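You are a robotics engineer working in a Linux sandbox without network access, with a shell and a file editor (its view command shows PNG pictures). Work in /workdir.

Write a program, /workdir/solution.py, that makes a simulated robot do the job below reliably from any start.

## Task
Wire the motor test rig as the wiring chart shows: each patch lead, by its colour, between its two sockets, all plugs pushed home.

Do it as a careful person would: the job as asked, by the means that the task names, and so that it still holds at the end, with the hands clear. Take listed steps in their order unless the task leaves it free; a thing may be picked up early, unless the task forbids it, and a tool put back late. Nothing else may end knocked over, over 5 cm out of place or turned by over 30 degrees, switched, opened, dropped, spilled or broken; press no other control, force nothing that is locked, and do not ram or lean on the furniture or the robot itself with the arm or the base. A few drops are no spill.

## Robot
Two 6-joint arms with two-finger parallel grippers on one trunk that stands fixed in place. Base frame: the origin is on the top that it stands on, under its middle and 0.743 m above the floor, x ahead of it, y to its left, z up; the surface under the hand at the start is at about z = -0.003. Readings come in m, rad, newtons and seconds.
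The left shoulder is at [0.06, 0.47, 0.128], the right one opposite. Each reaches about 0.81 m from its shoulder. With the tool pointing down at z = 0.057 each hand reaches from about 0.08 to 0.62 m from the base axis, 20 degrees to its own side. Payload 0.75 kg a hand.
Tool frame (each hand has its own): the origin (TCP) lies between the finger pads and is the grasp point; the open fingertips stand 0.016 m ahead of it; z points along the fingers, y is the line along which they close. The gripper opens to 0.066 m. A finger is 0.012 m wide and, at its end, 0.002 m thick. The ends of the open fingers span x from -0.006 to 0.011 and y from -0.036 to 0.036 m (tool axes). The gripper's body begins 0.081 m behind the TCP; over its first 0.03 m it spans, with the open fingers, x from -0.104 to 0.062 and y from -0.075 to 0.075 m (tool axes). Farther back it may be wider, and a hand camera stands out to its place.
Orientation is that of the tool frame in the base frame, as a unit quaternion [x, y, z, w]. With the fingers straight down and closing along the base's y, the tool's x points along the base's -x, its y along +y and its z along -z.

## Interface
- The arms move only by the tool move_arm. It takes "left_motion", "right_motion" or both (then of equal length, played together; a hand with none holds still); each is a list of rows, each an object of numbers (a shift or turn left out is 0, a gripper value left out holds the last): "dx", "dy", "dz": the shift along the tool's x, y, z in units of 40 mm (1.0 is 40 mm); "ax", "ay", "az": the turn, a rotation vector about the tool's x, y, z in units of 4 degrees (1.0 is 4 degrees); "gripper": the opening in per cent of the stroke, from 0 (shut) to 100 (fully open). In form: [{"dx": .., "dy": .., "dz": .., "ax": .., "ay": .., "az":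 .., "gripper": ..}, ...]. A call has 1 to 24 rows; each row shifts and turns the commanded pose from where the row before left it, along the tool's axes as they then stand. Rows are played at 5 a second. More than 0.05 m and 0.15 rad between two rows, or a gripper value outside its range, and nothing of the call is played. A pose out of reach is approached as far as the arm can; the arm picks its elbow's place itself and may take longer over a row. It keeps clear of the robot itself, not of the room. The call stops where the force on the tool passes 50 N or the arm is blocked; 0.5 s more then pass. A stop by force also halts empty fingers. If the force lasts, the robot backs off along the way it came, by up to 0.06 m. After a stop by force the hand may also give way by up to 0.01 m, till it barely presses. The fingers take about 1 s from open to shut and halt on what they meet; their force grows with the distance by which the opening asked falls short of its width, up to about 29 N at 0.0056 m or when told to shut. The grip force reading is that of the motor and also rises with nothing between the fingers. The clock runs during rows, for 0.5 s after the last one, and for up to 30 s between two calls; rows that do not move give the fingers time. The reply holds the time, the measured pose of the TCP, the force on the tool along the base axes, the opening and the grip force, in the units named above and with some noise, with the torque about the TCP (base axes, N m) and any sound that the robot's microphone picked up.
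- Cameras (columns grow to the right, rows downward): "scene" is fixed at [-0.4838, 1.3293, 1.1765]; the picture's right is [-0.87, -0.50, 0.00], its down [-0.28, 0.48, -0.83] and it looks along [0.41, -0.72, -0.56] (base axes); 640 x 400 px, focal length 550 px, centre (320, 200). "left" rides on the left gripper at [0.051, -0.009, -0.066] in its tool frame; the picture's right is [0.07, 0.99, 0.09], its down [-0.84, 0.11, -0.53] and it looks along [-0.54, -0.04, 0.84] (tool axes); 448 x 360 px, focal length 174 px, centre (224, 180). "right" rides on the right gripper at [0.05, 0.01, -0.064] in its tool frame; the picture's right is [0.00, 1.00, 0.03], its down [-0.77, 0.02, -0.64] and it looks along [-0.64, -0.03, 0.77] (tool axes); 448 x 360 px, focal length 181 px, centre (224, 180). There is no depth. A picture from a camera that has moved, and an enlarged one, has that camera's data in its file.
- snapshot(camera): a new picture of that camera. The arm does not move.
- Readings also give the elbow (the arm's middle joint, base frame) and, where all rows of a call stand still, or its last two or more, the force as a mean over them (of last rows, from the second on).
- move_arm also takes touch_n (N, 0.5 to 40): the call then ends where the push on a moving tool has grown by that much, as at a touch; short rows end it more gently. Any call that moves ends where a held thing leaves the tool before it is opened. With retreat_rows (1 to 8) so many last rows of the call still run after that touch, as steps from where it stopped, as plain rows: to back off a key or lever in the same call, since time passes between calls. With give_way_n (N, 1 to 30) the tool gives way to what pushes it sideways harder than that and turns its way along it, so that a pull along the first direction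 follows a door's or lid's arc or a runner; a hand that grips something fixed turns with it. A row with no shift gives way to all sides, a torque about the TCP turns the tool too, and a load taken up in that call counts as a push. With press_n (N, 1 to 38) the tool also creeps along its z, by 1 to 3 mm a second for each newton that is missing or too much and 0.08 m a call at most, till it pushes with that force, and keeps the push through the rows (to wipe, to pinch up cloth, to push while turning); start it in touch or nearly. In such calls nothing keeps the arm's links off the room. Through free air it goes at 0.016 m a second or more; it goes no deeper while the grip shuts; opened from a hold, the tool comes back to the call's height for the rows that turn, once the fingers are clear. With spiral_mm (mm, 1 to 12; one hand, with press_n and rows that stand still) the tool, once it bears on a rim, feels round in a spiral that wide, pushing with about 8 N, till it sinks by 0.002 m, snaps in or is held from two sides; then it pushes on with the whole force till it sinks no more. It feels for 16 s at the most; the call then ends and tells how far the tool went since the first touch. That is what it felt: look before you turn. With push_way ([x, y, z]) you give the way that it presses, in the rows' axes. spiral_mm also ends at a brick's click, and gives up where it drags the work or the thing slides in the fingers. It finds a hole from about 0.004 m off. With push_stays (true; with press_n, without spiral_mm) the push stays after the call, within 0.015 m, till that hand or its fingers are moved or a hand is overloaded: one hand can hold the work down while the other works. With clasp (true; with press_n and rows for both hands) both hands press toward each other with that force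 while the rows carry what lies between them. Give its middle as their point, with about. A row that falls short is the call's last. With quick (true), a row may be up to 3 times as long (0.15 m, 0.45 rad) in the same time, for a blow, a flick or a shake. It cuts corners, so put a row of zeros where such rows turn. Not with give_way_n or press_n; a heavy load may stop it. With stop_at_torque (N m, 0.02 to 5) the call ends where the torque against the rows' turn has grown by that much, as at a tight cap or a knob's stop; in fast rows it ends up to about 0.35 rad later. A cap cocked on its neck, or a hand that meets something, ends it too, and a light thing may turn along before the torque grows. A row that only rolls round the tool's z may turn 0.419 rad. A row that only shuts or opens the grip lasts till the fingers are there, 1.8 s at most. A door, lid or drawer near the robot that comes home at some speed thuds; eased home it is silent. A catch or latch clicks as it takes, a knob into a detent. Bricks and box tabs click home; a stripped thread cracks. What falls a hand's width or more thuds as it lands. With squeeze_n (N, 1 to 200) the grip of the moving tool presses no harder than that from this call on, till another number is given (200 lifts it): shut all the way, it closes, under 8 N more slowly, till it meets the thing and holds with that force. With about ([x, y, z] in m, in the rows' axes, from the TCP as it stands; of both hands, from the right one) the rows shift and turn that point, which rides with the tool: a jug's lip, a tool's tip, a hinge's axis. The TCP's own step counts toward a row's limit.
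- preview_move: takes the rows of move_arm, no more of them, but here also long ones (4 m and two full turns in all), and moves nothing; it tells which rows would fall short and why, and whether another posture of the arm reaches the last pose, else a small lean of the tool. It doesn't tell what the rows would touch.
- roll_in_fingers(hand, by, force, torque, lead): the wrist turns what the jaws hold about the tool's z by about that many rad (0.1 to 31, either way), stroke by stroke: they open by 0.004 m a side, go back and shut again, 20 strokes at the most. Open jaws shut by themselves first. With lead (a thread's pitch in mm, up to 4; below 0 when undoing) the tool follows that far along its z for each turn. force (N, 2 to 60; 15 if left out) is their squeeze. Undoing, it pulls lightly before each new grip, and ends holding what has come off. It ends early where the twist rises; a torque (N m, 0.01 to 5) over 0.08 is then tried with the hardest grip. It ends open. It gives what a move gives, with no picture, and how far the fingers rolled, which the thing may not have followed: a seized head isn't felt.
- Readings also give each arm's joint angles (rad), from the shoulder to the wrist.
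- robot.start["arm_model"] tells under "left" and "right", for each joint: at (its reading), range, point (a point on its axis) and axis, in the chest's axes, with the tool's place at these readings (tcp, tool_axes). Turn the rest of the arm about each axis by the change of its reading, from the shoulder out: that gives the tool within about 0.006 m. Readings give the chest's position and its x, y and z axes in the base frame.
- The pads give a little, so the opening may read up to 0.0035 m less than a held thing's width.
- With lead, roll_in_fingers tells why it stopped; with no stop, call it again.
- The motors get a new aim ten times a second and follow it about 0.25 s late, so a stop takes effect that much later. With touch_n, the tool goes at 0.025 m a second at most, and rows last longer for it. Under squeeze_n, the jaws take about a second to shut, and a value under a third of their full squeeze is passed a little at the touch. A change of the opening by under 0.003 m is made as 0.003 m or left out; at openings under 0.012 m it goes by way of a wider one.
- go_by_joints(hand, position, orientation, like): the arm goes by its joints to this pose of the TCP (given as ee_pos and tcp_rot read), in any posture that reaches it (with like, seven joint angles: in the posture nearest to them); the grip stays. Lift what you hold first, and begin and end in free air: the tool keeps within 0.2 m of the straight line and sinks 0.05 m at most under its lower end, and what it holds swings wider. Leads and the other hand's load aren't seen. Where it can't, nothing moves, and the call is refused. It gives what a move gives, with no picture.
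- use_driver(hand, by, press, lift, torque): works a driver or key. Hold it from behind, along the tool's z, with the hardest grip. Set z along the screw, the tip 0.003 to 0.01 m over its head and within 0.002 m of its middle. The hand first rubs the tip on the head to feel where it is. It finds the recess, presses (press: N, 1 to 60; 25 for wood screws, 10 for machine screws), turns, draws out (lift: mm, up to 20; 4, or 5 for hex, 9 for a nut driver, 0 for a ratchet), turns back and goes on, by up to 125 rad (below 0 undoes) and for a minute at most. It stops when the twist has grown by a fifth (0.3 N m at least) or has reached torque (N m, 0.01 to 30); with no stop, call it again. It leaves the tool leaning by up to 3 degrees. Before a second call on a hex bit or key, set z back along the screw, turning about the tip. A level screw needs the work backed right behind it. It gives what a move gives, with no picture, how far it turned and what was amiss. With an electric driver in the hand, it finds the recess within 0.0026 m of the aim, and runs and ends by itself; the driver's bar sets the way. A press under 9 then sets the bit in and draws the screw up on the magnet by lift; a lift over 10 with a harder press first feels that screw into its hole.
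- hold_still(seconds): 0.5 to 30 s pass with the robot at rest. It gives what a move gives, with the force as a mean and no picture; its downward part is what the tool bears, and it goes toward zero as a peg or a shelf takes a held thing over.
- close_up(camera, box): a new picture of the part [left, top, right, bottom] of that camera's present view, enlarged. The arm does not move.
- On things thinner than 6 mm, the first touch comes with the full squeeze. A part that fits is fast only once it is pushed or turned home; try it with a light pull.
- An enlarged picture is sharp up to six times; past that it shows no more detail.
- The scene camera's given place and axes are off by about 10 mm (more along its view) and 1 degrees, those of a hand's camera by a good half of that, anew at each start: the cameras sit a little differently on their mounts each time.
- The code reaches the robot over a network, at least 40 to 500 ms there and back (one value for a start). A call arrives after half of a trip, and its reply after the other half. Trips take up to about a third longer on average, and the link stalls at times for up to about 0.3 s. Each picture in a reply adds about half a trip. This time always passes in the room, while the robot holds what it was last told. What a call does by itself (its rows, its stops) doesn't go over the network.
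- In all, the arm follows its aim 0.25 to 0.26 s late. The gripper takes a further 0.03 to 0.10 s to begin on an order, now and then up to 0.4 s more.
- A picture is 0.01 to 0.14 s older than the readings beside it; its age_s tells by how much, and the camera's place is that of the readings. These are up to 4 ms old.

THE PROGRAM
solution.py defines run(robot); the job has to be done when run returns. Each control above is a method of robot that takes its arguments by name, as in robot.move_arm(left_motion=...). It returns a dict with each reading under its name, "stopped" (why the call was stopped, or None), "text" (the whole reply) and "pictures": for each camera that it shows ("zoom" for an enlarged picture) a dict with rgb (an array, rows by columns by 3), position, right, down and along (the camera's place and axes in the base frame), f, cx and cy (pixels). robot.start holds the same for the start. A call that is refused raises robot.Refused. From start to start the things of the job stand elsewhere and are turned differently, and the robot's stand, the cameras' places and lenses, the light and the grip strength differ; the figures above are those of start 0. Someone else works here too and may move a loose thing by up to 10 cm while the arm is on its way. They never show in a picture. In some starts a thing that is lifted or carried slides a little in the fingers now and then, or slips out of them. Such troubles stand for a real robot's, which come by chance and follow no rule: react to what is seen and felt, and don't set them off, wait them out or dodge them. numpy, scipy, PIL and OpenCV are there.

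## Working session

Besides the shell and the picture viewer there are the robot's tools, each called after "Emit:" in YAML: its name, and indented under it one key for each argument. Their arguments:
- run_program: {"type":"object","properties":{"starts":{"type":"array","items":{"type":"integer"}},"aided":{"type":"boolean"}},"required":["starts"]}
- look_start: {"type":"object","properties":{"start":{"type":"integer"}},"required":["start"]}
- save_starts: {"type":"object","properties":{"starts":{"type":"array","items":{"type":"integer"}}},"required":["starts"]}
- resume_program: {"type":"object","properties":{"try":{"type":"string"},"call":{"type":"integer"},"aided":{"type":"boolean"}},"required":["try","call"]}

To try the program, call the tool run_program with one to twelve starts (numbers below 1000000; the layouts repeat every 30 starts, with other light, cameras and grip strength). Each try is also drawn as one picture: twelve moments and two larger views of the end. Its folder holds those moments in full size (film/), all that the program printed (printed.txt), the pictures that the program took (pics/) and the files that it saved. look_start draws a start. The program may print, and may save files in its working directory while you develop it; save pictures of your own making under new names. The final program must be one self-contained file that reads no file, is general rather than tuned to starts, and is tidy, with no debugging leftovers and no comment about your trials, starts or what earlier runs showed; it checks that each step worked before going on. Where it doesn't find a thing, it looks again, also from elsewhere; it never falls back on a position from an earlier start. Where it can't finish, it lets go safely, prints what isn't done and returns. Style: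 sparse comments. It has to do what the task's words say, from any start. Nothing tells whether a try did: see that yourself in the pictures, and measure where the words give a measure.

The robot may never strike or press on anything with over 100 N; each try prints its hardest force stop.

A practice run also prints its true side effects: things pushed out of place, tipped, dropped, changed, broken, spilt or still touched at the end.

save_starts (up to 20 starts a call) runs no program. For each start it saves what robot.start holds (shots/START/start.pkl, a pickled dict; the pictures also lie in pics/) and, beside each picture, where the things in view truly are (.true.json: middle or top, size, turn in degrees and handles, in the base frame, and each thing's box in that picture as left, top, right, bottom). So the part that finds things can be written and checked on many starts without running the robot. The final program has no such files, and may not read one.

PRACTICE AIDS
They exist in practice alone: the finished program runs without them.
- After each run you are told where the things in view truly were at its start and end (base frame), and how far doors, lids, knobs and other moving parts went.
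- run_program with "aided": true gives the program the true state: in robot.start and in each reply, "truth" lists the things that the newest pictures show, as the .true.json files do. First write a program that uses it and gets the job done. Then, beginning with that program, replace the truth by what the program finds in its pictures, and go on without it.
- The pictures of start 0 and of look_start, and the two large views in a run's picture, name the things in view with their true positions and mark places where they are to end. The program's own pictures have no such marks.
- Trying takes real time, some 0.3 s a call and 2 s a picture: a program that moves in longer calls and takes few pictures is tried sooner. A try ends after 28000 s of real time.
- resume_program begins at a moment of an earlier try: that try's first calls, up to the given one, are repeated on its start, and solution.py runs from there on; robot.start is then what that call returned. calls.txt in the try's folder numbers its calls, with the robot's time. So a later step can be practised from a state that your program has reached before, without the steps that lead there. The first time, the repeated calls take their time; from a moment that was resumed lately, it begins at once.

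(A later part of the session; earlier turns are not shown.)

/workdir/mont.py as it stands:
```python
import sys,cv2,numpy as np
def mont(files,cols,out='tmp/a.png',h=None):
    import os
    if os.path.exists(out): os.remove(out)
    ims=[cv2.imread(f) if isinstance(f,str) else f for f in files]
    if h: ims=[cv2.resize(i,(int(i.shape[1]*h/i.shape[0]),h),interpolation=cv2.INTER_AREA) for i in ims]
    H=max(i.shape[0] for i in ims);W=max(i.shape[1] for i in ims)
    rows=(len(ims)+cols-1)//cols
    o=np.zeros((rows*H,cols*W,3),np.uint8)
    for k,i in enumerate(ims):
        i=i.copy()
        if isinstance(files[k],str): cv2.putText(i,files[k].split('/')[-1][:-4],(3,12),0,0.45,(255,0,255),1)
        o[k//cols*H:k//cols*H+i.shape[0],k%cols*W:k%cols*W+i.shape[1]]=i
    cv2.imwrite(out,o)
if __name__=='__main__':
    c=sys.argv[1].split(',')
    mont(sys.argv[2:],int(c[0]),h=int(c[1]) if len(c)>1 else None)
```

```bash
cd /workdir && cat src/c_arm.py && cat src/e_room.py
```

```text
STROKE = 0.066
# The joints' springs (N m/rad), and how far they sag under the arm's weight and stick by friction (rad).
STIFFNESS = np.array([43, 240, 220, 78, 60, 10.4])
SAG = np.array([0, 24, 12, 10, 10, 0]) / 1000
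STICK, LOADED_STICK = np.array([[3.5, 4, 6, 2, 1.5, 5], [0, 9, 0, 0, 0, 0]]) / 1000
# Spread of what is calibrated: joint zeros, sag, the camera's turn and place, the base's turn and place.
SPREAD = np.r_[[0.04] * 6, [0.008] * 4, [0.01] * 3, [0.006] * 3, [0.008] * 3, [0.002] * 3]


class Trouble(Exception):
    pass


class Arm:
    """One arm, with poses corrected by its calibration."""

    def __init__(self, robot, side):
        self.robot, self.side = robot, side
        model = robot.start["arm_model"][side]
        self.shoulder = np.array(model["point"][1]) + robot.start["chest position"]
        self.out = np.sign(self.shoulder[1])
        flip = np.sign(model["axis"][0][2])
        self.signs = np.array([flip, 1, 1, flip, 1, flip])
        self.errors = np.zeros(len(SPREAD))
        self.lens = View(robot.start["pictures"][side])
        axes = np.array(model["tool_axes"])
        self.mount = axes @ (self.lens.p - robot.start[side + "_ee_pos"]), axes @ self.lens.R
        self.pair, self.held, self.anchor = [self], None, None
        self.read(robot.start)
        self.aim, self.drag = self.raw, np.zeros(6)

    def read(self, reply):
        self.reply = reply
        self.q = np.delete(reply[self.side + "_joint angles"], 2) * self.signs
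        self.raw = np.array(reply[self.side + "_ee_pos"]), forward(self.shoulder, self.q)[1]
        self.width = reply[self.side + "_width"]
        self.squeeze = reply[self.side + "_grip_force"]
        self.force = np.array(reply[self.side + "_contact_force"])
        self.p, self.R = self.true(*self.raw, self.q)

    @property
    def plug(self):
        return self.held.moved(self.p, self.R)

    def load(self, q):
        """The weight's torque on each joint, as a share of the most that it gets."""
        _, fore, R = links(self.shoulder, q)
        twist = np.cross(UP, R[..., 2])
        elbow = dot(4 * fore[..., 2] + 0.7 * R[..., 2], level(q[..., 0]))
        return np.stack([0 * elbow, (elbow + 7 * np.sin(q[..., 1] + KINK)) / 10, elbow / 5,
                         dot(twist, fore[..., 2]), dot(twist, fore[..., 1]), 0 * elbow], -1)

    def correction(self, q, errors=None):
        e = self.errors if errors is None else errors
        p, R = forward(self.shoulder, q)
        p1, R1 = forward(self.shoulder, q + e[:6] + np.r_[0, e[6:10], 0] * self.load(q))
        base = rot(e[16:19])
        turn = base @ R1 @ back(R)
        return turn, self.shoulder + apply(base, p1 - self.shoulder) + e[19:22] - apply(turn, p)

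    def true(self, p, R, q):
        turn, shift = self.correction(q)
        return apply(turn, p) + shift, turn @ R

    def pose(self, q):
        return self.true(*forward(self.shoulder, q), q)

    def joints(self, p, R):
        """Joint readings at which the tool truly has this pose."""
        q = inverse(self.shoulder, p, R)
        for _ in range(3):
            turn, shift = self.correction(q)
            q = inverse(self.shoulder, apply(back(turn), p - shift), back(turn) @ R)
        return q

    def leeway(self, q):
        """How far a posture is from the limits, one of which keeps the upper arm over the table."""
        overhang = self.out * np.sin(q[..., 0]) * np.sin(q[..., 1])
        return np.minimum(np.minimum(q - Q_LOW, Q_HIGH - q).min(-1), 0.2 - overhang)

    def camera(self, q, p, R, errors=None):
        e = self.errors if errors is None else errors
        turn, shift = self.correction(q, e)
        return turn @ (p + R @ e[13:16]) + shift, turn @ R @ rot(e[10:13])

    def look(self, points=None):
        """A picture from the hand's camera, enlarged to just hold `points`."""
        if points is None:
            view = View(self.robot.snapshot(camera=self.side)["pictures"][self.side])
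        else:
            self.lens.p, self.lens.R = self.camera(self.q, self.raw[0] + self.raw[1] @ self.mount[0], self.raw[1] @ self.mount[1])
            size = self.lens.size
            px = np.clip(self.lens.project(points), 0, size)
            half = size * np.clip((np.ptp(px, axis=0) / size).max(), 1 / 6, 0.99) / 2
            mid = np.clip((px.min(0) + px.max(0)) / 2, half, size - half)
            box = [int(round(k)) for k in np.r_[mid - half, mid + half]]
            view = View(self.robot.close_up(camera=self.side, box=box)["pictures"]["zoom"])
        view.arm, view.raw = self, (self.q, view.p, view.R)
        view.hands = [(arm.p, arm.R, arm.width) for arm in self.pair]
        view.p, view.R = self.camera(*view.raw)
        return view

    def call(self, control, **arguments):
        try:
            reply = getattr(self.robot, control)(**arguments)
        except self.robot.Refused as refusal:
            raise Trouble(f"a move was refused: {refusal}")
        for arm in self.pair:
            arm.read(reply)
        return reply["stopped"]

    def renew_aim(self):
        """Rows are relative, so the aim that they count from is set anew from time to time."""
        p, R = forward(self.shoulder, self.q - SAG * self.load(self.q))
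        self.call("go_by_joints", hand=self.side, position=p.tolist(), orientation=Rotation.from_matrix(R).as_quat().tolist(),
                  like=np.insert(self.q * self.signs, 2, 0).tolist())
        self.aim = p, R

    def play(self, aims, opening=None, **options):
        """Gives the joints these aims, one a row, and a moment to come to rest."""
        poses = [self.aim]
        for q in aims:
            (p0, R0), (p, R) = poses[-1], forward(self.shoulder, q)
            turn = rotvec(R0.T @ R)
            n = int(max(norm(p - p0) / 0.048, norm(turn) / 0.145)) + 1
            poses += [(p0 + (p - p0) * k / n, R0 @ rot(turn * k / n)) for k in range(1, n + 1)]
        poses.append(poses[-1])
        for first in range(1, len(poses), 24):
            rows, part = [], poses[first:first + 24]
            for (p0, R0), (p, R) in zip(poses[first - 1:], part):
                step = np.r_[R0.T @ (p - p0) / 0.04, np.degrees(rotvec(R0.T @ R)) / 4]
                rows.append(dict(zip(("dx", "dy", "dz", "ax", "ay", "az"), np.round(step, 5).tolist())))
                if opening is not None:
                    rows[-1]["gripper"] = float(np.clip(100 * opening / STROKE, 0, 100))
            if self.call("move_arm", **{self.side + "_motion": rows}, **options):
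                why, self.aim = self.reply["stopped"], self.raw
                raise Trouble(f"the {self.side} arm was stopped: {why}")
            self.aim = part[-1]

    def ahead(self, q, drag):
        """The aims that bring the joints to q; drag is 1 for a joint on its way up, -1 on its way down."""
        load = self.load(q)
        return q - SAG * load + drag * (STICK + LOADED_STICK * np.abs(load))

    def follow(self, path, **options):
        aims = []
        for last, q in zip([self.q, *path], path):
            self.drag = np.clip(self.drag + (q - last) / 0.003, -1, 1)
            aims.append(self.ahead(q, self.drag))
        self.play(aims, **options)

    def straight(self, q0, q1, step=0.03):
        """Joint path on which the tool moves in a line while the wrist turns the way that it can."""
        p0, p1 = self.pose(np.array([q0, q1]))[0]
        n = int(max(norm(p1 - p0) / step, norm(q1 - q0) / 0.16)) + 1
        for _ in range(4):
            t = np.linspace(0, 1, n + 1)
            R = self.pose(q0 + times(t, q1 - q0))[1]
            most = norm(rotvec(back(R[:-1]) @ R[1:])).max()
            if most < 0.115:
                break
            n = int(n * most / 0.11) + 1
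        return self.joints(p0 + times(t, p1 - p0), R)[1:]

    def line(self, p, R=None, step=0.03, **options):
        goal = self.joints(p, self.R if R is None else R)
        if self.leeway(goal) < -0.15:
            raise Trouble(f"the {self.side} arm doesn't reach there")
        self.follow(self.straight(self.q, goal, step), **options)

    def levers(self, point):
        """How `point` of the tool moves with each joint."""
        p, R = self.pose(self.q + np.eye(7, 6) * 1e-5)
        X = p + R @ point
        return (X[:6] - X[6]).T / 1e-5

    def settle(self, p, R, point=(0, 0, 0.012), within=0.001, height=None, tries=14):
        """Brings `point` of the tool to where the pose puts it; the wrist, which sticks least, does the last of it."""
        goal, extra = self.joints(p, R), np.zeros(6)
        height = height or within
        for attempt in range(tries + 1):
            miss = p + R @ point - self.p - self.R @ point
            if norm(flat(miss)) < within and abs(miss[2]) < height and norm(rotvec(R.T @ self.R)) < 0.035:
                return True
            if attempt == tries:
                return False
            now, levers = inverse(self.shoulder, *self.raw), self.levers(point)
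            need = goal - now
            moving = np.abs(need) > (0.006, 0.012, 0.018, 0, 0, 0)
            moving[1] |= abs(miss[2]) > 0.8 * height
            step = need * moving
            free = moving * np.array([1, 1, 1, 1, 1, 0])
            rows = slice(3 if moving[1] else 2)
            lever = levers[rows] * free
            step += lever.T @ np.linalg.solve(lever @ lever.T + 1e-3 * np.eye(len(lever)), (miss - levers @ step)[rows])
            self.drag = np.clip(step / 0.002, -1, 1)
            self.play([self.ahead(now + step, 0.8 * self.drag) + extra * moving])
            short = now + step - inverse(self.shoulder, *self.raw)
            extra = np.clip(extra + moving * short * (0.4, 0.8, 0.4, 0.25, 0.25, 0.25), -0.02, 0.02)

    def grip(self, opening, **options):
        self.play([], opening=opening, **options)

    def facing(self, eye, target, roll=0.0, off=rad(14)):
        """Tool pose with the camera at `eye` and `target` just clear of the fingertips in its picture."""
        R = swing(-UP, unit(target - eye)) @ tool_axes(heading(eye - self.shoulder) + roll) @ rot_y(off)
        return eye - apply(R, self.mount[0]), R


def calibrate(arms, sightings, rig):
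    """Fits both arms' errors and the rig's place, turn and size to sightings of the panel."""
    n = len(SPREAD)

    def miss(x, sighting):
        view, mid, seen, axes, weight = sighting
        k = 5 + n * arms.index(view.arm)
        p, R = view.arm.camera(*view.raw, x[k:k + n] * SPREAD)
        turn = rot_z(x[3])
        return np.r_[(p + x[4] * (R @ seen - turn @ mid) - x[:3]) / 0.0003, rotvec(R @ axes @ turn.T) * weight]

    def all_misses(x):
        return np.concatenate([miss(x, s) for s in sightings] + [x[5:], [(x[4] - 1) / 0.08]])

    x = np.r_[rig.p, rig.yaw, rig.scale, np.concatenate([arm.errors / SPREAD for arm in arms])]
    fit = least_squares(all_misses, x, x_scale="jac", max_nfev=6)
    fit = least_squares(all_misses, fit.x, x_scale="jac", loss="soft_l1", f_scale=2.0, max_nfev=4)
    rig.p, rig.yaw, rig.scale = fit.x[:3], fit.x[3], fit.x[4]
    for arm, errors in zip(arms, fit.x[5:].reshape(2, n)):
        arm.errors = errors * SPREAD
        arm.read(arm.reply)
    return 0.0003 * np.median(np.linalg.norm(fit.fun[:6 * len(sightings)].reshape(-1, 6)[:, :3], axis=1))


class Rig:
    def __init__(self):
        self.p, self.yaw, self.scale, self.panel = np.array([0.3, 0.0, 0.04]), 0.0, 1.0, None

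    @property
    def R(self):
        return rot_z(self.yaw)

    @property
    def table(self):
        return self.p[2] - 0.045 * self.scale

    def world(self, X):
        return self.p + self.scale * np.asarray(X) @ self.R.T

    def local(self, X):
        return (np.asarray(X) - self.p) @ self.R / self.scale

    def sight(self, view, reach=0.02):
        """The panel in a picture: a point of it, and that point and the panel's axes in the camera's frame."""
        found = self.panel.locate(view, self.R, view.p + (self.p - view.p) / self.scale, reach)
        if found is None:
            return None
        model, _, R, p = found
        mid = model.mean(0)
        extent = np.linalg.svd(model - mid)[1][1]
        return view, mid, view.R.T @ (p + R @ mid - view.p), view.R.T @ R, 1 / np.hypot(0.001, 0.0003 / (extent + 1e-6))


# Balls (x, y, z, radius) that fill the hand, in its tool frame; a finger's y counts from its pad.
FINGER = np.array([[0, 1, 14.5, 1.5], [6.5, 1, 14.5, 1.5], [-2, 2, 6, 3], [7, 2, 6, 3], [-4, 4, -5, 5], [7.5, 4, -5, 5],
                   [-7, 7, -20, 8], [8, 7, -20, 8], [-10, 11, -40, 12], [8, 11, -40, 12], [-2, 17, -65, 26]]) / 1000
BODY = np.array([[53, 0, -69, 22], [0, 50, -100, 31], [0, -50, -100, 31], [0, 0, -112, 40], [-80, 0, -113, 33],
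                 [-45, 0, -125, 26], [40, 0, -105, 24], [0, 0, -155, 38], [0, 0, -200, 42]]) / 1000
CHART_LEAN = rot_y(rad(-60))
KNOBS = np.array([[x + 0.007, y, 0.0] for x in (0.0475, -0.0475) for y in (0.09, 0.0, -0.09)])


def barred(spare):
    return np.where(spare < 0, np.inf, 0.0)


def box_distance(X, half):
    over = np.abs(X) - half
    return norm(np.maximum(over, 0)) + np.minimum(over.max(-1), 0)


def rod_distance(X, a, b):
    a, b = np.asarray(a), np.asarray(b)
    return norm(X - a - times(np.clip(dot(X - a, b - a) / dot(b - a, b - a), 0, 1), b - a))


def arm_balls(arm, q, opening):
    """Centres and radii of the balls that fill the fingers, the hand and the forearm."""
    p, R = arm.pose(q)
    finger = FINGER + [0, opening / 2, 0, 0]
    hand = np.vstack([finger, finger * [1, -1, 1, 1], BODY])
    elbow, fore, _ = links(arm.shoulder, q)
    forearm = elbow[..., None, :] + np.linspace(0, 0.25, 6)[:, None] * fore[..., None, :, 2]
    return np.concatenate([p[..., None, :] + hand[:, :3] @ back(R), forearm], -2), np.r_[hand[:, 3], [0.045] * 6]


def arm_gap(one, other):
    """Room to spare between two sets of balls; the bulkier they are, the more they need."""
    (a, ra), (b, rb) = one, other
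    ra, rb = ra + np.minimum(0.45 * ra, 0.013), rb + np.minimum(0.45 * rb, 0.013)
    return (norm(a[..., :, None, :] - b[..., None, :, :]) - ra[:, None] - rb).min((-1, -2))


class Room:
    """What the arms have to keep clear of."""

    def __init__(self, arms, rig):
        self.arms, self.rig = arms, rig
        self.filled, self.chart = set(), None
        self.rng = np.random.default_rng(0)

    def other(self, arm):
        return self.arms[1 - self.arms.index(arm)]

    def distance(self, X):
        rig = self.rig
        L = rig.local(X)
        p, R, size = self.chart or (rig.world((0.19, 0.065, 0.07)), rig.R @ CHART_LEAN, 1.05)
        parts = [box_distance(L + 0.05 * UP, (0.1, 0.14, 0.05)), box_distance(L[..., None, :] - KNOBS, (0.016, 0.02, 0.014)).min(-1)]
        parts += [rod_distance(L, SOCKETS[k], SOCKETS[k] + UP * TAIL) - BARREL_R for k in self.filled]
        return np.min([np.min(parts, 0) * rig.scale, X[..., 2] - rig.table,
                       box_distance((X - p) @ R / size - (0.02, -0.065, -0.07), (0.155, 0.21, 0.07)),
                       rod_distance(X, (0, 0, 0), (0, 0, 0.05)) - 0.05, rod_distance(X, (0, 0, 0.05), (-0.15, 0, 0.7)) - 0.03,
                       box_distance(X - (0.4, 0.7, 0), (0.3, 0.39, 0.08)), box_distance(X - (0.72, 0.7, 0), (0.3, 0.3, 0.25))]
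                      + [box_distance(X - arm.shoulder, (0.07, 0.07, 0.13)) for arm in self.arms], 0)

    def clearance(self, arm, q, opening, alone=False):
        """Room to spare round an arm in these postures; below zero it is too tight."""
        balls = centres, radii = arm_balls(arm, q, opening)
        spare = (self.distance(centres) - radii - np.clip(0.4 * (radii - 0.003), 0, 0.012)).min(-1)
        if alone:
            return spare
        other = self.other(arm)
        return np.minimum(spare, arm_gap(balls, arm_balls(other, other.q, other.width)))

    def freedom(self, arm, q, opening):
        """Clearance that also minds the joints' limits, the plug in the hand and its lead."""
        parts = [self.clearance(arm, q, opening), 0.2 * arm.leeway(q) + 0.02]
        if arm.held:
            plug = arm.held.moved(*arm.pose(q))
            parts += [self.distance(plug.at(t)) - r for t, r in ((PIN, PIN_R), (0, BARREL_R), (-TAIL, BARREL_R))]
            if arm.anchor is not None:
                parts.append(TETHER * self.rig.scale + 0.02 - norm(plug.at(-TAIL) - arm.anchor))
        return np.array(parts)

    def route(self, arm, goal, opening):
        """A free joint path to `goal`, straight if it can be, else by way of two other poses; or None."""
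        ends = np.array([arm.q, goal])
        need = np.minimum(self.freedom(arm, ends, opening).min(1) - 0.004, 0.012)
        (p0, p1), (R0, R1) = arm.pose(ends)
        for attempt in range(120):
            wide = min(attempt / 40, 1)
            stops = [arm.q, goal]
            if attempt:
                shift = self.rng.normal(0, 0.05 * wide, 3) + UP * (0.03 + 0.1 * wide) + (0, 0.04 * wide * arm.out, 0)
                shares = np.array([[0], [1]]) + [[1], [-1]] * self.rng.uniform(0, 0.5, (2, 1)) ** 2 * 2
                turned = arm.pose(arm.q + shares * (goal - arm.q))[1]
                stops[1:1] = arm.joints(p0 + shares * (p1 - p0) + shift - self.rng.uniform(0, 0.05) * turned[..., 2], turned)
                if (self.freedom(arm, np.array(stops), opening).min(1) < need).any():
                    continue
            path = np.vstack([arm.straight(a, b) for a, b in zip(stops, stops[1:])])
            if (self.freedom(arm, path, opening).min(1) >= need).all() and np.abs(np.diff(path, axis=0)).max(initial=0) < 0.5:
                return path
        return None

    def travel(self, arm, goals, cost=0.0, opening=None):
        """Takes the arm to the cheapest of these postures to which there is a way, and tells which."""
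        goals = np.atleast_2d(goals)
        cost = cost + np.zeros(len(goals))
        for k in np.argsort(cost)[:8]:
            path = self.route(arm, goals[k], max(arm.width, opening or 0)) if np.isfinite(cost[k]) else None
            if path is not None:
                arm.follow(path, opening=opening)
                return k
        raise Trouble(f"no free way for the {arm.side} arm")

    def park(self, arm):
        spots = np.array([[x, y * arm.out, z] for z in (0.24, 0.3) for y in (0.26, 0.32) for x in (0.29, 0.33)])
        if norm(arm.p - spots[0]) > 0.02:
            self.travel(arm, arm.joints(spots, tool_axes(heading(spots - arm.shoulder))), np.arange(len(spots)), STROKE)
            arm.renew_aim()

    def carry(self, arm, tail):
        """Takes the tail of the held plug to a place, in whatever attitude comes easiest."""
        n = 3000
        turn, lean, roll = self.rng.uniform((-0.6, 0, -np.pi), (0.6, 1.6, np.pi), (n, 3)).T
        R = tool_axes(heading(tail - arm.shoulder) + turn, lean) @ rot_z(roll)
        q = arm.joints(tail - apply(R, arm.held.at(-TAIL)), R)
        cost = norm(q - arm.q) + barred(arm.leeway(q) - 0.08)
        best = np.argsort(cost)[:200]
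        self.travel(arm, q[best], cost[best] + barred(self.freedom(arm, q[best], arm.width).min(0)))

    def face(self, arm, points, way, near):
        """Takes the camera to where it sees all of `points`, best from the direction `way`."""
        n, mid = 3000, points.mean(0)
        ways, far = unit(unit(way) + self.rng.normal(0, 0.3, (n, 3))), self.rng.uniform(near, 0.42, n)
        eyes = mid + times(far, ways)
        p, R = arm.facing(eyes, mid, self.rng.uniform(-1.8, 1.8, n), rad(self.rng.uniform(7, 17, n)))
        q = arm.joints(p, R)
        rays = (points - eyes[:, None]) @ R
        seen = rays @ arm.mount[1]
        outside = (np.abs(seen[..., :2] / seen[..., 2:]) - arm.lens.size / 2 / arm.lens.f).max((1, 2))
        behind_fingers = (-0.48 - rays[..., 0] / rays[..., 2]).max(1)
        cost = (8 * np.maximum(outside, 0) + 8 * np.maximum(behind_fingers, 0) + norm(ways - unit(way))
                + 3 * far + 0.08 * norm(q - arm.q) + barred(arm.leeway(q) - 0.05))
        best = np.argsort(cost)[:300]
        other = self.other(arm)
        sight, (centres, radii) = mid + times(np.arange(0.03, near, 0.012), ways[best, None]), arm_balls(other, other.q, other.width)
        blocked = np.minimum(self.distance(sight), (norm(sight[..., None, :] - centres) - radii).min(-1)).min(1) < 0.008
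        self.travel(arm, q[best], cost[best] + 2 * blocked + barred(self.clearance(arm, q[best], STROKE) - 0.012), STROKE)

    def view(self, arm, points, way=UP):
        self.face(arm, points, way, 0.2)
        return arm.look(points)
```

```bash
cd /workdir && cat src/b_panel.py exp/common.py exp/hooks.py exp/f2.py dev.py ed.py py sum.sh log.sh pics.sh mkres.py
```

```text
# Panel frame: x toward its back, y to its left, z up. Sockets: back row, then front row, from the left.
SOCKETS = np.array([[x - 0.025, y + dy, 0.0] for x in (0.0475, -0.0475)
                    for y in (0.09, 0.0, -0.09) for dy in (0.022, -0.022)])


def grey(rgb):
    return cv2.cvtColor(rgb, cv2.COLOR_RGB2GRAY).astype(np.float32)


def peaks(score, least, apart):
    top = (score == ndimage.maximum_filter(score, apart)) & (score > least)
    top[[0, -1]] = top[:, [0, -1]] = False
    return np.array([sharpen(score, y, x) for y, x in np.argwhere(top)]).reshape(-1, 2)


def sharpen(score, y, x):
    def vertex(a, b, c):
        return 0.5 * (a - c) / min(a - 2 * b + c, -1e-9)
    return np.array([y + vertex(*score[y - 1:y + 2, x]), x + vertex(*score[y, x - 1:x + 2])])


class Sheet:
    """A raster on a plane; rows run along its x, columns along its y."""

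    def __init__(self, origin, axes, half, step):
        self.origin, self.axes, self.step = np.asarray(origin, float), np.asarray(axes, float), step
        self.mid = np.round(np.array(half) / step)
        self.points = self.world(np.moveaxis(np.indices((2 * self.mid + 1).astype(int)), 0, -1))

    def world(self, cell):
        return self.origin + (np.asarray(cell) - self.mid) * self.step @ self.axes[:, :2].T

    def cell(self, X):
        return (np.asarray(X) - self.origin) @ np.linalg.pinv(self.axes[:, :2]).T / self.step + self.mid

    def image(self, view):
        px = view.project(self.points).astype(np.float32)
        return cv2.remap(view.rgb, px, None, cv2.INTER_LINEAR, borderMode=cv2.BORDER_REPLICATE), ((px > 0) & (px < view.size - 1)).all(-1)


def socket_grids(dots, least):
    """The sockets' pattern, laid so that at least `least` of them meet `dots` (in mm); the best ways first."""
    found, model, grids = dots @ (1, 1j), 1000 * SOCKETS @ (1, 1j, 0), []
    for i, j in ((0, 11), (5, 6), (1, 10)):
        stretch = (found[:, None] - found) / (model[i] - model[j])
        for a, b in np.argwhere(np.abs(stretch - 1.1) < 0.55):
            gaps = np.abs(found[b] + stretch[a, b] * (model[:, None] - model[j]) - found)
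            near = gaps.min(1) < 13
            if near.sum() >= least:
                H, met = cv2.findHomography(SOCKETS[near, :2], dots[gaps.argmin(1)[near]], cv2.RANSAC, 2.5)
                if met.sum() >= least:
                    grids.append((-int(met.sum()), cv2.perspectiveTransform(SOCKETS[None, :, :2], H)[0]))
    return [grid for _, grid in sorted(grids, key=lambda g: g[0])]


def dark_discs(shade, least):
    disc = np.clip(np.hypot(*np.mgrid[-10:11, -10:11]) - 6.2, 0, 1).astype(np.float32)
    score = cv2.matchTemplate(shade, disc, cv2.TM_CCOEFF_NORMED)
    score[cv2.matchTemplate(shade, disc - disc.mean(), cv2.TM_CCORR) < 30 * disc.size * disc.var()] = 0
    return peaks(score, least, 15) + 10


def find_sockets(view, centre):
    sheet = Sheet(centre, np.eye(3), (0.24, 0.32), 0.001)
    grids = socket_grids(dark_discs(grey(sheet.image(view)[0]), 0.68), 12)
    return view.project(sheet.world(grids[0])) if grids else None


def read_chart(view, centre, axes):
    """The colour of the chart's dot at each socket, and the pixels of these dots; None if it isn't legible."""
    sheet = Sheet(centre, axes, (0.22, 0.32), 0.001)
    rgb = sheet.image(view)[0].astype(np.float32)
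    rgb *= 220 / (ndimage.grey_closing(cv2.blur(rgb, (3, 3)), (31, 31, 1)) + 1)
    for grid in socket_grids(dark_discs(rgb.min(-1), 0.5), 10):
        dots = sample(cv2.blur(rgb, (5, 5)), grid[:, ::-1])
        marks = np.array([likeness(dots, colour) for colour in COLOURS])
        if (np.bincount(marks.argmax(0)) == 2).all() and marks.max(0).min() > 0.4:
            return [COLOURS[k] for k in marks.argmax(0)], view.project(sheet.world(grid))
    return None


def solve_pose(view, model, px, R, p, stiff=0.0):
    """Pose of `model` that projects it onto px, starting from R, p."""
    def miss(x):
        return np.r_[(view.project(model @ (rot(x[:3]) @ R).T + p + x[3:]) - px).ravel(), stiff * x[:3]]
    fit = least_squares(miss, np.zeros(6), loss="soft_l1", f_scale=0.5, x_scale=[1, 1, 1, 0.1, 0.1, 0.1])
    return rot(fit.x[:3]) @ R, p + fit.x[3:], np.hypot(*fit.fun[:-3].reshape(-1, 2).T)


def print_spots():
    spots = [(x + dx, y + dy, 0) for x in (0.0475, -0.0475) for y in (0.09, 0, -0.09)
             for dx, dy in [(0.038, k) for k in (-0.024, -0.012, 0, 0.012, 0.024)]
             + [(k, j) for k in (-0.025, -0.039) for j in (-0.022, 0.022)]]
    corners = [(x, y, 0) for x in (0.088, 0, -0.088) for y in (0.045, -0.045)] + [(0, 0.128, 0), (0, -0.128, 0)]
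    return np.array(spots + corners)


class Panel:
    """The rig's top as it was first seen, to be recognised in later pictures."""

    def __init__(self, views, R, p):
        self.sheet = Sheet(np.zeros(3), np.eye(3), (0.115, 0.155), 0.0005)
        seen = Sheet(p, R, (0.115, 0.155), 0.0005)
        self.rgb = seen.image(views[0])[0]
        for view in views[1:]:
            rgb, inside = seen.image(view)
            gain = self.rgb[inside].mean(0) / rgb[inside].mean(0)
            self.rgb[inside] = np.clip(rgb[inside] * gain, 0, 255)
        self.spots = print_spots()

    def matches(self, view, R, p, step, half, reach):
        sheet = Sheet(p, R, (0.115 + reach, 0.155 + reach), step)
        rgb, inside = sheet.image(view)
        shade = cv2.GaussianBlur(grey(rgb), (0, 0), 0.8)
        model = Sheet(np.zeros(3), np.eye(3), (0.115 + reach, 0.155 + reach), step)
        blur = np.hypot(0.8 * step, 0.4 * norm(view.p - p) / view.f) / self.sheet.step
        known = cv2.remap(cv2.GaussianBlur(grey(self.rgb), (0, 0), blur),
                          self.sheet.cell(model.points)[..., ::-1].astype(np.float32), None, cv2.INTER_LINEAR)
        h, w = int(half / step), int(reach / step)
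        found = []
        for spot in self.spots:
            y, x = np.round(model.cell(spot)).astype(int)
            score = cv2.matchTemplate(shade[y - h - w:y + h + w + 1, x - h - w:x + h + w + 1],
                                      known[y - h:y + h + 1, x - h:x + h + 1], cv2.TM_CCOEFF_NORMED)
            j, i = np.unravel_index(score.argmax(), score.shape)
            y1, x1 = y + j - w, x + i - w
            if score[j, i] > (0.6 if reach > 0.005 else 0.8) and 0 < j < 2 * w and 0 < i < 2 * w \
                    and inside[y1 - h:y1 + h, x1 - h:x1 + h].mean() > 0.9:
                found.append(np.r_[model.world([y, x]), sheet.world(sharpen(score, j, i) + [y - w, x - w])])
        found = np.reshape(found, (-1, 6))
        return found[:, :3], found[:, 3:]

    def locate(self, view, R, p, reach=0.04):
        """Panel points and the pixels that show them, and the pose that they give; None if it isn't seen."""
        model, seen = self.matches(view, R, p, 0.001, 0.012, reach)
        if len(model) < 4:
            return None
        flat = ((seen - p) @ R)[:, :2]
        agree = cv2.estimateAffinePartial2D(model[:, :2] * 1000, flat * 1000, ransacReprojThreshold=4)[1].ravel() > 0
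        if agree.sum() < 4:
            return None
        R, p, _ = solve_pose(view, model[agree], view.project(seen[agree]), R, p, stiff=10)
        for reach in (0.005, 0.002):
            model, seen = self.matches(view, R, p, 0.0005, 0.007, reach)
            if len(model) < 6:
                return None
            px = view.project(seen)
            R, p, miss = solve_pose(view, model, px, R, p, stiff=2)
        good = miss < max(0.7, view.f / 400)
        return (model[good], px[good], R, p) if good.sum() >= 6 else None
import pickle, time, traceback, functools
np.set_printoptions(precision=3, suppress=True, linewidth=200)
class Spy:
    def __init__(self, robot): self.r = robot; self.start = robot.start; self.Refused = robot.Refused; self.n = 0; self.last = robot.start
    def __getattr__(self, name):
        def f(**kw):
            self.n += 1; self.last = r = getattr(self.r, name)(**kw)
            extra = [l for l in r['text'].split('\n') if l and not l.startswith(('left', 'right', 'chest', 'time'))]
            if name in ('move_arm', 'go_by_joints') and (r['stopped'] or any('heard' in l for l in extra)): log('   !', r['stopped'], [l for l in extra if 'heard' in l])
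            if 'time_s' in r: self.t = r['time_s']
            return r
        return f
SPY = [None]
def log(*a): print('[%d %.0fs]' % (SPY[0].n, SPY[0].__dict__.get('t', 0)), *a)
def run(robot):
    SPY[0] = Spy(robot)
    try: main(SPY[0])
    except Exception: log(traceback.format_exc())
    finally: print('\n' * 2500)
NPIC = [0]
def draw(view, plugs, name=None):
    im = view.rgb[..., ::-1].copy()
    for plug in plugs:
        sight = unit(plug.face - view.p); side = unit(np.cross(plug.way, sight)); rim = np.cross(plug.way, side); rim *= np.sign(rim @ np.cross(sight, side))
        X = plug.face + plug.scale * OUTLINE[:, :3] @ np.stack([plug.way, side, rim])
        for x, h in zip(view.project(X), hidden(view, X + 0.0005 * OUTLINE[:, 4:5] * side)):
            if np.abs(x).max() < 5000: cv2.circle(im, tuple(int(k) for k in np.round(x * 4)), 4, (255, 255, 0) if h else (255, 0, 255), -1, shift=2)
    if name: NPIC[0] += 1; cv2.imwrite('d%04d_%d_%s.jpg' % (SPY[0].n, NPIC[0] % 10, name), im, [1, 88])
    return im
def D(p): return {k: v for k, v in p.__dict__.items() if k != 'view'}
def show(h): return 'face %s beta %.1f wy %.3f score %.2f' % ((h.face * 1000).round(1), np.degrees(np.arctan2(h.way[0], h.way[2])), h.way[1], h.score)
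def world(p): return '%s %s %s %.2f' % (p.colour, p.at(-.0115), p.way.round(2), p.score)
def after(owner, name, hook):
    f = getattr(owner, name) if owner else globals()[name]
    def g(*a, **kw):
        r = f(*a, **kw); hook(r, *a, **kw); return r
    setattr(owner, name, g) if owner else globals().__setitem__(name, g)
def before(owner, name, hook):
    f = getattr(owner, name)
    def g(*a, **kw):
        hook(*a, **kw); return f(*a, **kw)
    setattr(owner, name, g)
def scene(tag):
    r = SPY[0].close_up(camera='scene', box=[170, 90, 450, 265])['pictures']['zoom']; cv2.imwrite('d%04d_%s.jpg' % (SPY[0].n, tag), np.asarray(r['rgb'], np.uint8)[..., ::-1])
def dump(views, tag, **more):
    pickle.dump(dict(views=[{k: getattr(v, k) for k in ('R', 'p', 'f', 'c', 'size', 'hands')} | dict(jpg=cv2.imencode('.jpg', v.rgb, [1, 96])[1]) for v in views], **more), open('v%04d_%s.pkl' % (SPY[0].n, tag), 'wb'))
def save_state(job):
    rig = job.rig
    st = dict(e=[a.errors for a in job.arms], rig=(rig.p, rig.yaw, rig.scale), panel=cv2.imencode('.jpg', rig.panel.rgb, [1, 85])[1], room=dict(filled=job.room.filled, chart=job.room.chart),
              job={k: v for k, v in job.__dict__.items() if k in ('wiring', 'home')}, loose=[D(p) for p in job.loose], n=SPY[0].n)
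    pickle.dump(st, open('state%04d.pkl' % SPY[0].n, 'wb'))
def restore(robot):
    robot.start = START; robot.n = STATE['n']; job = Job(robot); r = robot.hold_still(seconds=0.5); rig = job.rig
    for a, e in zip(job.arms, STATE['e']): a.errors = e; a.read(r); a.renew_aim()
    rig.p, rig.yaw, rig.scale = STATE['rig']; job.room.__dict__.update(STATE['room']); job.__dict__.update(STATE['job']); job.loose = [Plug(*[d[k] for k in ('colour', 'face', 'way', 'scale', 'score')]) for d in STATE['loose']]
    rig.panel = Panel.__new__(Panel); rig.panel.sheet = Sheet(np.zeros(3), np.eye(3), (0.115, 0.155), 0.0005); rig.panel.rgb = cv2.imdecode(STATE['panel'], 1); rig.panel.spots = print_spots()
    return job
def begin(robot):
    if 'STATE' in globals(): return restore(robot)
    job = Job(robot); job.prepare(); log('prepared', job.rig.p, job.rig.yaw, job.rig.scale); return job
import sys
def _fit(r, views, guess, *a):
    who = sys._getframe(2).f_code.co_name
    if who == 'fit_lying': return
    if who in ('pick', 'hand_over', 'standing'):
        log('  fit', who, world(r), 'moved', (1000 * (r.face - guess.face)).round(1)); [draw(v, [r], who) for v in views]; dump(views, who, guess=D(guess), fit=D(r))
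after(None, 'fit_plug', _fit)
def _measure(f):
    def g(self, arm, views):
        guess = arm.plug
        try: f(self, arm, views)
        finally: log('  held', arm.side, show(arm.held)); [draw(v, [arm.plug], 'held') for v in views]; dump(views, 'held', guess=D(guess), fit=D(arm.plug), R=arm.R)
    return g
Bench.measure = _measure(Bench.measure)
def _reg(f):
    def g(self, view, k):
        p = view.p; r = f(self, view, k); (view.p is p or norm(view.p - p) > 0.001) and log('  reg', view.arm.side, 'FAIL' if view.p is p else (1000 * (view.p - p)).round(1)); return r
    return g
Bench.register = _reg(Bench.register)
LAST = [None]
after(Arm, 'look', lambda r, *a: LAST.__setitem__(0, r))
after(Bench, 'survey', lambda r, self, spot, colours: (log(' survey', spot, [world(p) for p in r]), draw(LAST[0], r, 'survey'), dump([LAST[0]], 'survey', spot=spot)))
before(Job, 'plug_in', lambda self, k, mate: (log('PLUG_IN', k, self.wiring[k]), save_state(self)))
before(Job, 'pick', lambda self, arm, plug, g: log(' pick', arm.side, world(plug), 'tilt %.0f beta %.0f along %.4f' % (np.degrees(np.arcsin(g[0][2])), np.degrees(g[1]), g[2])))
after(Arm, 'grip', lambda r, arm, opening, **kw: opening == 0 and log('  shut', arm.side, arm.width, arm.squeeze))
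after(Job, 'trail', lambda r, self, arm, spot: log(' trailed', spot))
after(Job, 'lay_down', lambda r, self, arm, spot: log(' laid', spot))
after(Job, 'plan_pass', lambda r, self, A, *a: log(' pass options', np.isfinite(r[2]).sum(), 'cost %.2f' % r[2].min(initial=9), len(r[2]) and world(A.held.moved(*A.pose(r[0][r[2].argmin()])))))
after(Job, 'push', lambda r, self, arm, R, k, forces: log(' pushed', r, (1000 * (arm.plug.face - self.socket(k))).round(1)))
after(Arm, 'settle', lambda r, arm, p, R, *a, **kw: r or log('  unsettled', (1000 * (arm.p - p)).round(1)))
def _dip(f):
    def g(self, arm, X):
        A = rot_z(heading(X - arm.shoulder)); a = 1000 * (arm.plug.at(PIN) - X) @ A; r = f(self, arm, X); log('  dip', a.round(1), (1000 * (arm.plug.at(PIN) - X) @ A).round(1), r); return r
    return g
Job.dip = _dip(Job.dip)
before(Job, 'reseat', lambda self, k: (log('RESEAT', k), save_state(self)))
before(Job, 'clear_hands', lambda self, *a: a and (log('TROUBLE', [f.name for f in traceback.extract_tb(sys.exc_info()[2]) if f.name != 'g'][1:]), scene('trouble')))
after(Job, 'leave', lambda r, *a: scene('leave'))
def main(robot):
    job = begin(robot); log(job.order()); job.wire(); job.clear_hands(); log('HOME', len(job.home), job.home); save_state(job); scene('end')
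    draw(job.room.view(job.right, patch(job.rig.p, (0.12, 0.17, 0))), [], 'final'); job.clear_hands()
import json, glob, pickle, sys, os, time
for _f in sorted(glob.glob('/workdir/src/*.py')): exec(open(_f).read())
from mont import mont
np.set_printoptions(precision=4, suppress=True, linewidth=180)
def load(path):
    path = path.rsplit('.', 1)[0] if path.endswith(('.png', '.json')) else path
    d = json.load(open(path + '.json')); d['rgb'] = cv2.imread(path + '.png')[..., ::-1]
    return View(d)
class FakeRobot:
    Refused = RuntimeError
    def __init__(self, s): self.start = pickle.load(open(f'/workdir/shots/{s}/start.pkl', 'rb'))
def cal_arms(run):
    import re
    rb = FakeRobot(int(re.search(r'start(\d+)', run).group(1))); arms = [Arm(rb, 'left'), Arm(rb, 'right')]
    C = eval([l for l in open(run + '/printed.txt') if l.startswith('CAL=')][0][4:])
    for a, e in zip(arms, C['e']): a.errors = np.array(e)
    rig = Rig(); rig.p = np.array(C['p']); rig.yaw = C['yaw']; rig.scale = C['s']
    return arms, rig
def cal_load(path, a):
    v = load(path); R = v.R @ a.mount[1].T; p = v.p - R @ a.mount[0]; q = inverse(a.shoulder, p, R)
    v.arm, v.raw = a, (q, v.p, v.R); v.hand = (*a.true(p, R, q), 0.012); v.p, v.R = a.camera(*v.raw)
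    return v
def views(run, name='views.pkl'):
    out = []
    for d in pickle.load(open(run + '/' + name, 'rb')):
        v = View.__new__(View); v.__dict__.update(d); out.append(v)
    return out
RUNS=sorted(glob.glob('/workdir/runs/02[67]*'))
def rig_of(r):
    C = eval([l for l in open(r + '/printed.txt') if l.startswith('CAL=')][0][4:]); rig = Rig(); rig.p = np.array(C['p']); rig.yaw = C['yaw']; rig.scale = C['s']; return rig
def undump(f):
    d = pickle.load(open(f, 'rb')); V = []
    for e in d['views']:
        v = View.__new__(View); v.__dict__.update(e); v.rgb = cv2.imdecode(e['jpg'], 1); V.append(v)
    for k in ('guess', 'fit'):
        if k in d: d[k] = Plug(**d[k])
    return V, d
exec(open('/workdir/exp/common.py').read())
def sub(f, *pairs):
    f = '/workdir/' + (f if '/' in f else 'src/' + f); s = open(f).read()
    for a, b in zip(pairs[::2], pairs[1::2]):
        assert s.count(a) == 1, (s.count(a), a)
        s = s.replace(a, b)
    open(f, 'w').write(s)
def between(f, a, b, new):
    f = '/workdir/' + (f if '/' in f else 'src/' + f); s = open(f).read(); assert s.count(a) == 1, a
    i = s.index(a); j = s.index(b, i + 1) if b else len(s)
    open(f, 'w').write(s[:i] + new + s[j:])
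#!/bin/sh
PYTHONPATH=/workdir:$PYTHONPATH exec python3 "$@"
for d in /workdir/runs/$1*; do echo "== $d"; grep -E 'PLUG_IN|RESEAT|TROUBLE|lead:|HOME|Error|pushed False|prepared' $d/printed.txt | cut -c1-150 | awk '/PLUG_IN/{printf "%s:%s%s ", substr($1,2), $5, $4; next}{print}'; done
grep . /workdir/runs/$1/printed.txt | awk -v a=$2 -v b=$3 '/^\[/{n=substr($1,2)+0} n>=a&&n<=b' | tr -s ' ' | cut -c1-${W:-170}
# pics.sh run from to cols[,h] [pattern]
python3 /workdir/mont.py $4 $(ls /workdir/runs/$1/d*.jpg | awk -F/d -v a=$2 -v b=$3 '{n=substr($NF,1,4)+0; if(n>=a&&n<=b)print}' | grep -E "${5:-.}")
import sys,pickle,base64,zlib,numpy as np,re,os
run=sys.argv[1]; s=int(re.search(r'start(\d+)',run).group(1))
d=pickle.load(open(f'shots/{s}/start.pkl','rb'))
for p in d['pictures'].values(): p['rgb']=np.zeros_like(p['rgb'])
print('import base64,zlib\nSTART=pickle.loads(zlib.decompress(base64.b64decode(%r)))'%base64.b64encode(zlib.compress(pickle.dumps(d))))
print('STATE=pickle.loads(base64.b64decode(%r))'%base64.b64encode(open(run+'/state%04d.pkl'%int(sys.argv[2]),'rb').read()))
```

```bash
cd /workdir && for s in 3 8 17; do echo == $s; ls runs/031_start$s/v*.pkl | wc -l; done; sh log.sh 031_start8 844 1100 | head -120
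```

```text
== 3
222
== 8
264
== 17
231
[844 1417s] PLUG_IN 7 white
[848 1423s] survey [0.464 0.113 0.004] ['white [0.465 0.11 0.004] [ 0.12 -0.99 0. ] 0.63', 'white [0.484 0.169 0.004] [ 0.18 -0.98 -0.03] 0.59', 'white [0.388 0.044 0.049
[848 1423s] pick left white [0.465 0.11 0.004] [ 0.12 -0.99 0. ] 0.63 tilt -0 beta -94 along -0.0040
[851 1431s] fit pick white [0.465 0.11 0.004] [ 0.12 -0.99 -0.01] 0.67 moved [ 0.2 -0.1 -0.4]
[859 1440s] shut left 0.0111 33.1
[864 1451s] trailed [ 0.145 0.005 -0.003]
[865 1451s] held left face [-1.4 0.1 11.9] beta -91.5 wy -0.006 score 0.46
[865 1451s] pass options 660 cost -1.10 white [0.171 0.001 0.138] [-0.2 0.38 -0.9 ] 0.46
[868 1462s] held left face [ 1.8 -0.2 19.1] beta -71.4 wy -0.019 score 0.46
[871 1467s] fit hand_over white [ 0.172 -0.005 0.139] [-0.23 0.06 -0.97] 0.29 moved [-0.3 -1. -0.8]
white lead: the plug to be taken over isn't seen
[871 1467s] TROUBLE ['plug_in', 'hand_over']
[881 1485s] laid [ 0.14 -0.007 -0.003]
[885 1492s] PLUG_IN 7 white
[889 1499s] survey [0.139 0.003 0.012] ['white [ 0.142 -0.002 0.004] [ 0.56 -0.83 -0.01] 0.57', 'white [0.166 0.013 0.004] [0.4 0.91 0.02] 0.50']
[889 1499s] pick right white [ 0.142 -0.002 0.004] [ 0.56 -0.83 -0.01] 0.57 tilt -1 beta 100 along -0.0040
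[894 1511s] fit pick white [ 0.142 -0.002 0.005] [ 0.56 -0.83 -0.02] 0.56 moved [-0.4 0. 0.8]
[902 1521s] unsettled [1.7 4.7 7.7]
[903 1522s] shut right 0.0111 32.3
[908 1532s] trailed [ 0.142 -0.004 -0.003]
[909 1532s] held right face [-2.5 1. 12.3] beta 124.7 wy 0.008 score 0.43
[909 1532s] pass options 1032 cost -1.10 white [ 0.138 -0.047 0.173] [-0.2 -0.92 0.33] 0.43
[911 1535s] held right face [ 9.4 0.4 -2. ] beta 135.4 wy 0.031 score 0.41
white lead: too little of the plug is free for the other hand
[911 1535s] TROUBLE ['plug_in', 'hand_over', 'rear_grip']
[916 1543s] laid [ 0.146 0.008 -0.003]
[920 1550s] PLUG_IN 7 white
[924 1557s] survey [0.149 0.026 0.018] ['white [0.148 0.029 0.004] [-0.15 -0.99 0. ] 0.54', 'white [ 0.161 -0.009 0.004] [ 0.96 0.27 -0.03] 0.52', 'white [ 0.233 -0.032 0
[924 1557s] pick left white [0.148 0.029 0.004] [-0.15 -0.99 0. ] 0.54 tilt 1 beta -99 along -0.0040
[927 1566s] fit pick white [0.149 0.029 0.004] [-0.14 -0.99 0.01] 0.61 moved [ 0.3 -0.2 0. ]
[932 1572s] shut left 0.0111 33.5
[937 1582s] trailed [ 0.147 -0.006 -0.003]
[938 1582s] held left face [-0.1 -0. 9.7] beta -97.4 wy 0.003 score 0.37
[938 1582s] pass options 951 cost -0.92 white [0.236 0.083 0.123] [ 0.43 0.46 -0.78] 0.37
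[941 1590s] held left face [-0. 0.5 10.1] beta -102.6 wy -0.000 score 0.65
[944 1596s] fit hand_over white [0.232 0.083 0.124] [ 0.45 0.6 -0.67] 0.43 moved [-1.2 2.4 1.8]
[953 1606s] unsettled [-0.3 -1.1 -2.6]
[954 1607s] shut right 0.0118 32.7
[958 1610s] held right face [ 7.5 -1.4 30.8] beta 22.9 wy -0.022 score 0.52
[966 1625s] reg right FAIL
[966 1625s] reg left [ 1.2 1.1 -0.1]
[966 1625s] held right face [ 8.1 -0.9 29.3] beta 32.0 wy -0.001 score 0.29
white lead: the plug isn't seen in the right hand
[966 1625s] TROUBLE ['plug_in', 'enter', 'measure']
[976 1643s] PLUG_IN 7 white
[980 1650s] survey [0.198 0.015 0.031] ['white [ 0.155 -0.024 0.004] [-0.79 0.61 0.03] 0.48', 'white [ 0.292 -0.036 0.048] [ 1. -0.02 0.01] 0.39', 'white [ 0.264 -0.031 0
[980 1650s] pick left white [ 0.155 -0.024 0.004] [-0.79 0.61 0.03] 0.48 tilt -1 beta 102 along -0.0040
[983 1657s] fit pick white [ 0.156 -0.023 0.009] [-0.83 0.52 -0.22] 0.51 moved [ 0.4 -0.6 2.2]
white lead: the plug isn't where it was
[983 1657s] TROUBLE ['plug_in', 'pick']
[990 1667s] PLUG_IN 7 white
[992 1669s] survey [ 0.158 -0.026 0.004] ['white [ 0.156 -0.023 0.004] [-0.87 0.5 0.04] 0.50']
[992 1669s] pick right white [ 0.156 -0.023 0.004] [-0.87 0.5 0.04] 0.50 tilt 1 beta -100 along -0.0040
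[996 1679s] fit pick white [ 0.156 -0.023 0.006] [-0.84 0.5 -0.22] 0.50 moved [ 0.3 -0.3 -1.1]
white lead: the plug isn't where it was
[996 1679s] TROUBLE ['plug_in', 'pick']
[1003 1690s] PLUG_IN 7 white
[1005 1693s] survey [ 0.159 -0.025 0.004] ['white [ 0.155 -0.023 0.004] [-0.87 0.49 -0.07] 0.48', 'white [ 0.232 -0.16 0.048] [-0.06 -1. 0.01] 0.37']
[1005 1693s] pick left white [ 0.155 -0.023 0.004] [-0.87 0.49 -0.07] 0.48 tilt -0 beta 101 along -0.0040
[1010 1703s] fit pick white [ 0.156 -0.023 0.009] [-0.84 0.5 -0.22] 0.51 moved [ 0.8 -0.1 3.5]
white lead: the plug isn't where it was
[1010 1703s] TROUBLE ['plug_in', 'pick']
[1017 1713s] PLUG_IN 10 white
[1019 1715s] survey [ 0.158 -0.025 0.004] ['white [ 0.156 -0.023 0.004] [-0.87 0.49 -0.05] 0.48']
[1019 1715s] pick left white [ 0.156 -0.023 0.004] [-0.87 0.49 -0.05] 0.48 tilt -0 beta 99 along -0.0040
[1024 1725s] fit pick white [ 0.156 -0.023 0.009] [-0.83 0.5 -0.24] 0.51 moved [ 0.9 -0.6 2.3]
white lead: the plug isn't where it was
[1024 1725s] TROUBLE ['plug_in', 'pick']
[1031 1735s] PLUG_IN 10 white
[1033 1738s] survey [ 0.159 -0.024 0.004] ['white [ 0.156 -0.023 0.004] [-0.88 0.48 0.02] 0.48']
[1033 1738s] pick left white [ 0.156 -0.023 0.004] [-0.88 0.48 0.02] 0.48 tilt 0 beta 99 along -0.0040
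[1038 1748s] fit pick white [ 0.155 -0.023 0.011] [-0.85 0.5 -0.16] 0.50 moved [-0.2 0.7 4.7]
[1041 1753s] shut left 0.0 26.0
white lead: the left hand missed the plug
[1041 1753s] TROUBLE ['plug_in', 'pick', 'take_hold']
[1048 1762s] PLUG_IN 10 white
[1050 1766s] survey [ 0.159 -0.025 0.004] ['white [ 0.156 -0.023 0.004] [-0.83 0.56 -0.04] 0.51']
[1050 1766s] pick left white [ 0.156 -0.023 0.004] [-0.83 0.56 -0.04] 0.51 tilt 0 beta 100 along -0.0040
[1055 1777s] fit pick white [ 0.157 -0.023 0.007] [-0.79 0.56 -0.25] 0.53 moved [ 0.7 -0.5 0.9]
white lead: the plug isn't where it was
[1055 1777s] TROUBLE ['plug_in', 'pick']
[1062 1787s] PLUG_IN 10 white
[1064 1789s] survey [ 0.159 -0.025 0.004] ['white [ 0.156 -0.023 0.004] [-0.81 0.58 -0.07] 0.48']
[1064 1789s] pick left white [ 0.156 -0.023 0.004] [-0.81 0.58 -0.07] 0.48 tilt 0 beta 101 along -0.0040
[1069 1799s] fit pick white [ 0.156 -0.023 0.008] [-0.79 0.57 -0.24] 0.50 moved [ 0.7 -0.2 2. ]
white lead: the plug isn't where it was
[1069 1799s] TROUBLE ['plug_in', 'pick']
[1076 1809s] PLUG_IN 10 white
[1078 1812s] survey [ 0.159 -0.025 0.004] ['white [ 0.156 -0.023 0.004] [-0.82 0.57 -0.09] 0.48']
[1078 1812s] pick left white [ 0.156 -0.023 0.004] [-0.82 0.57 -0.09] 0.48 tilt 0 beta 101 along -0.0040
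[1083 1822s] fit pick white [ 0.157 -0.024 0.008] [-0.79 0.57 -0.22] 0.51 moved [ 0.9 -0.2 2.7]
[1088 1828s] shut left 0.0111 33.1
[1093 1838s] trailed [ 0.139 -0.033 -0.003]
[1094 1838s] held left face [11.5 0.3 12.4] beta 89.6 wy 0.009 score 0.58
[1094 1838s] pass options 658 cost -1.04 white [ 0.192 -0.052 0.161] [ 0.89 0.42 -0.2 ] 0.58
[1096 1844s] held left face [ 9.1 0.1 10.1] beta 100.2 wy -0.002 score 0.40
[1100 1855s] fit hand_over white [ 0.191 -0.05 0.162] [0.83 0.56 0.04] 0.23 moved [1.6 3.3 4. ]
white lead: the plug to be taken over isn't seen
[1100 1855s] TROUBLE ['plug_in', 'hand_over']
```

```bash
cd /workdir && sh pics.sh 031_start8 844 960 6,250 && echo ok
```

```text
ok
```

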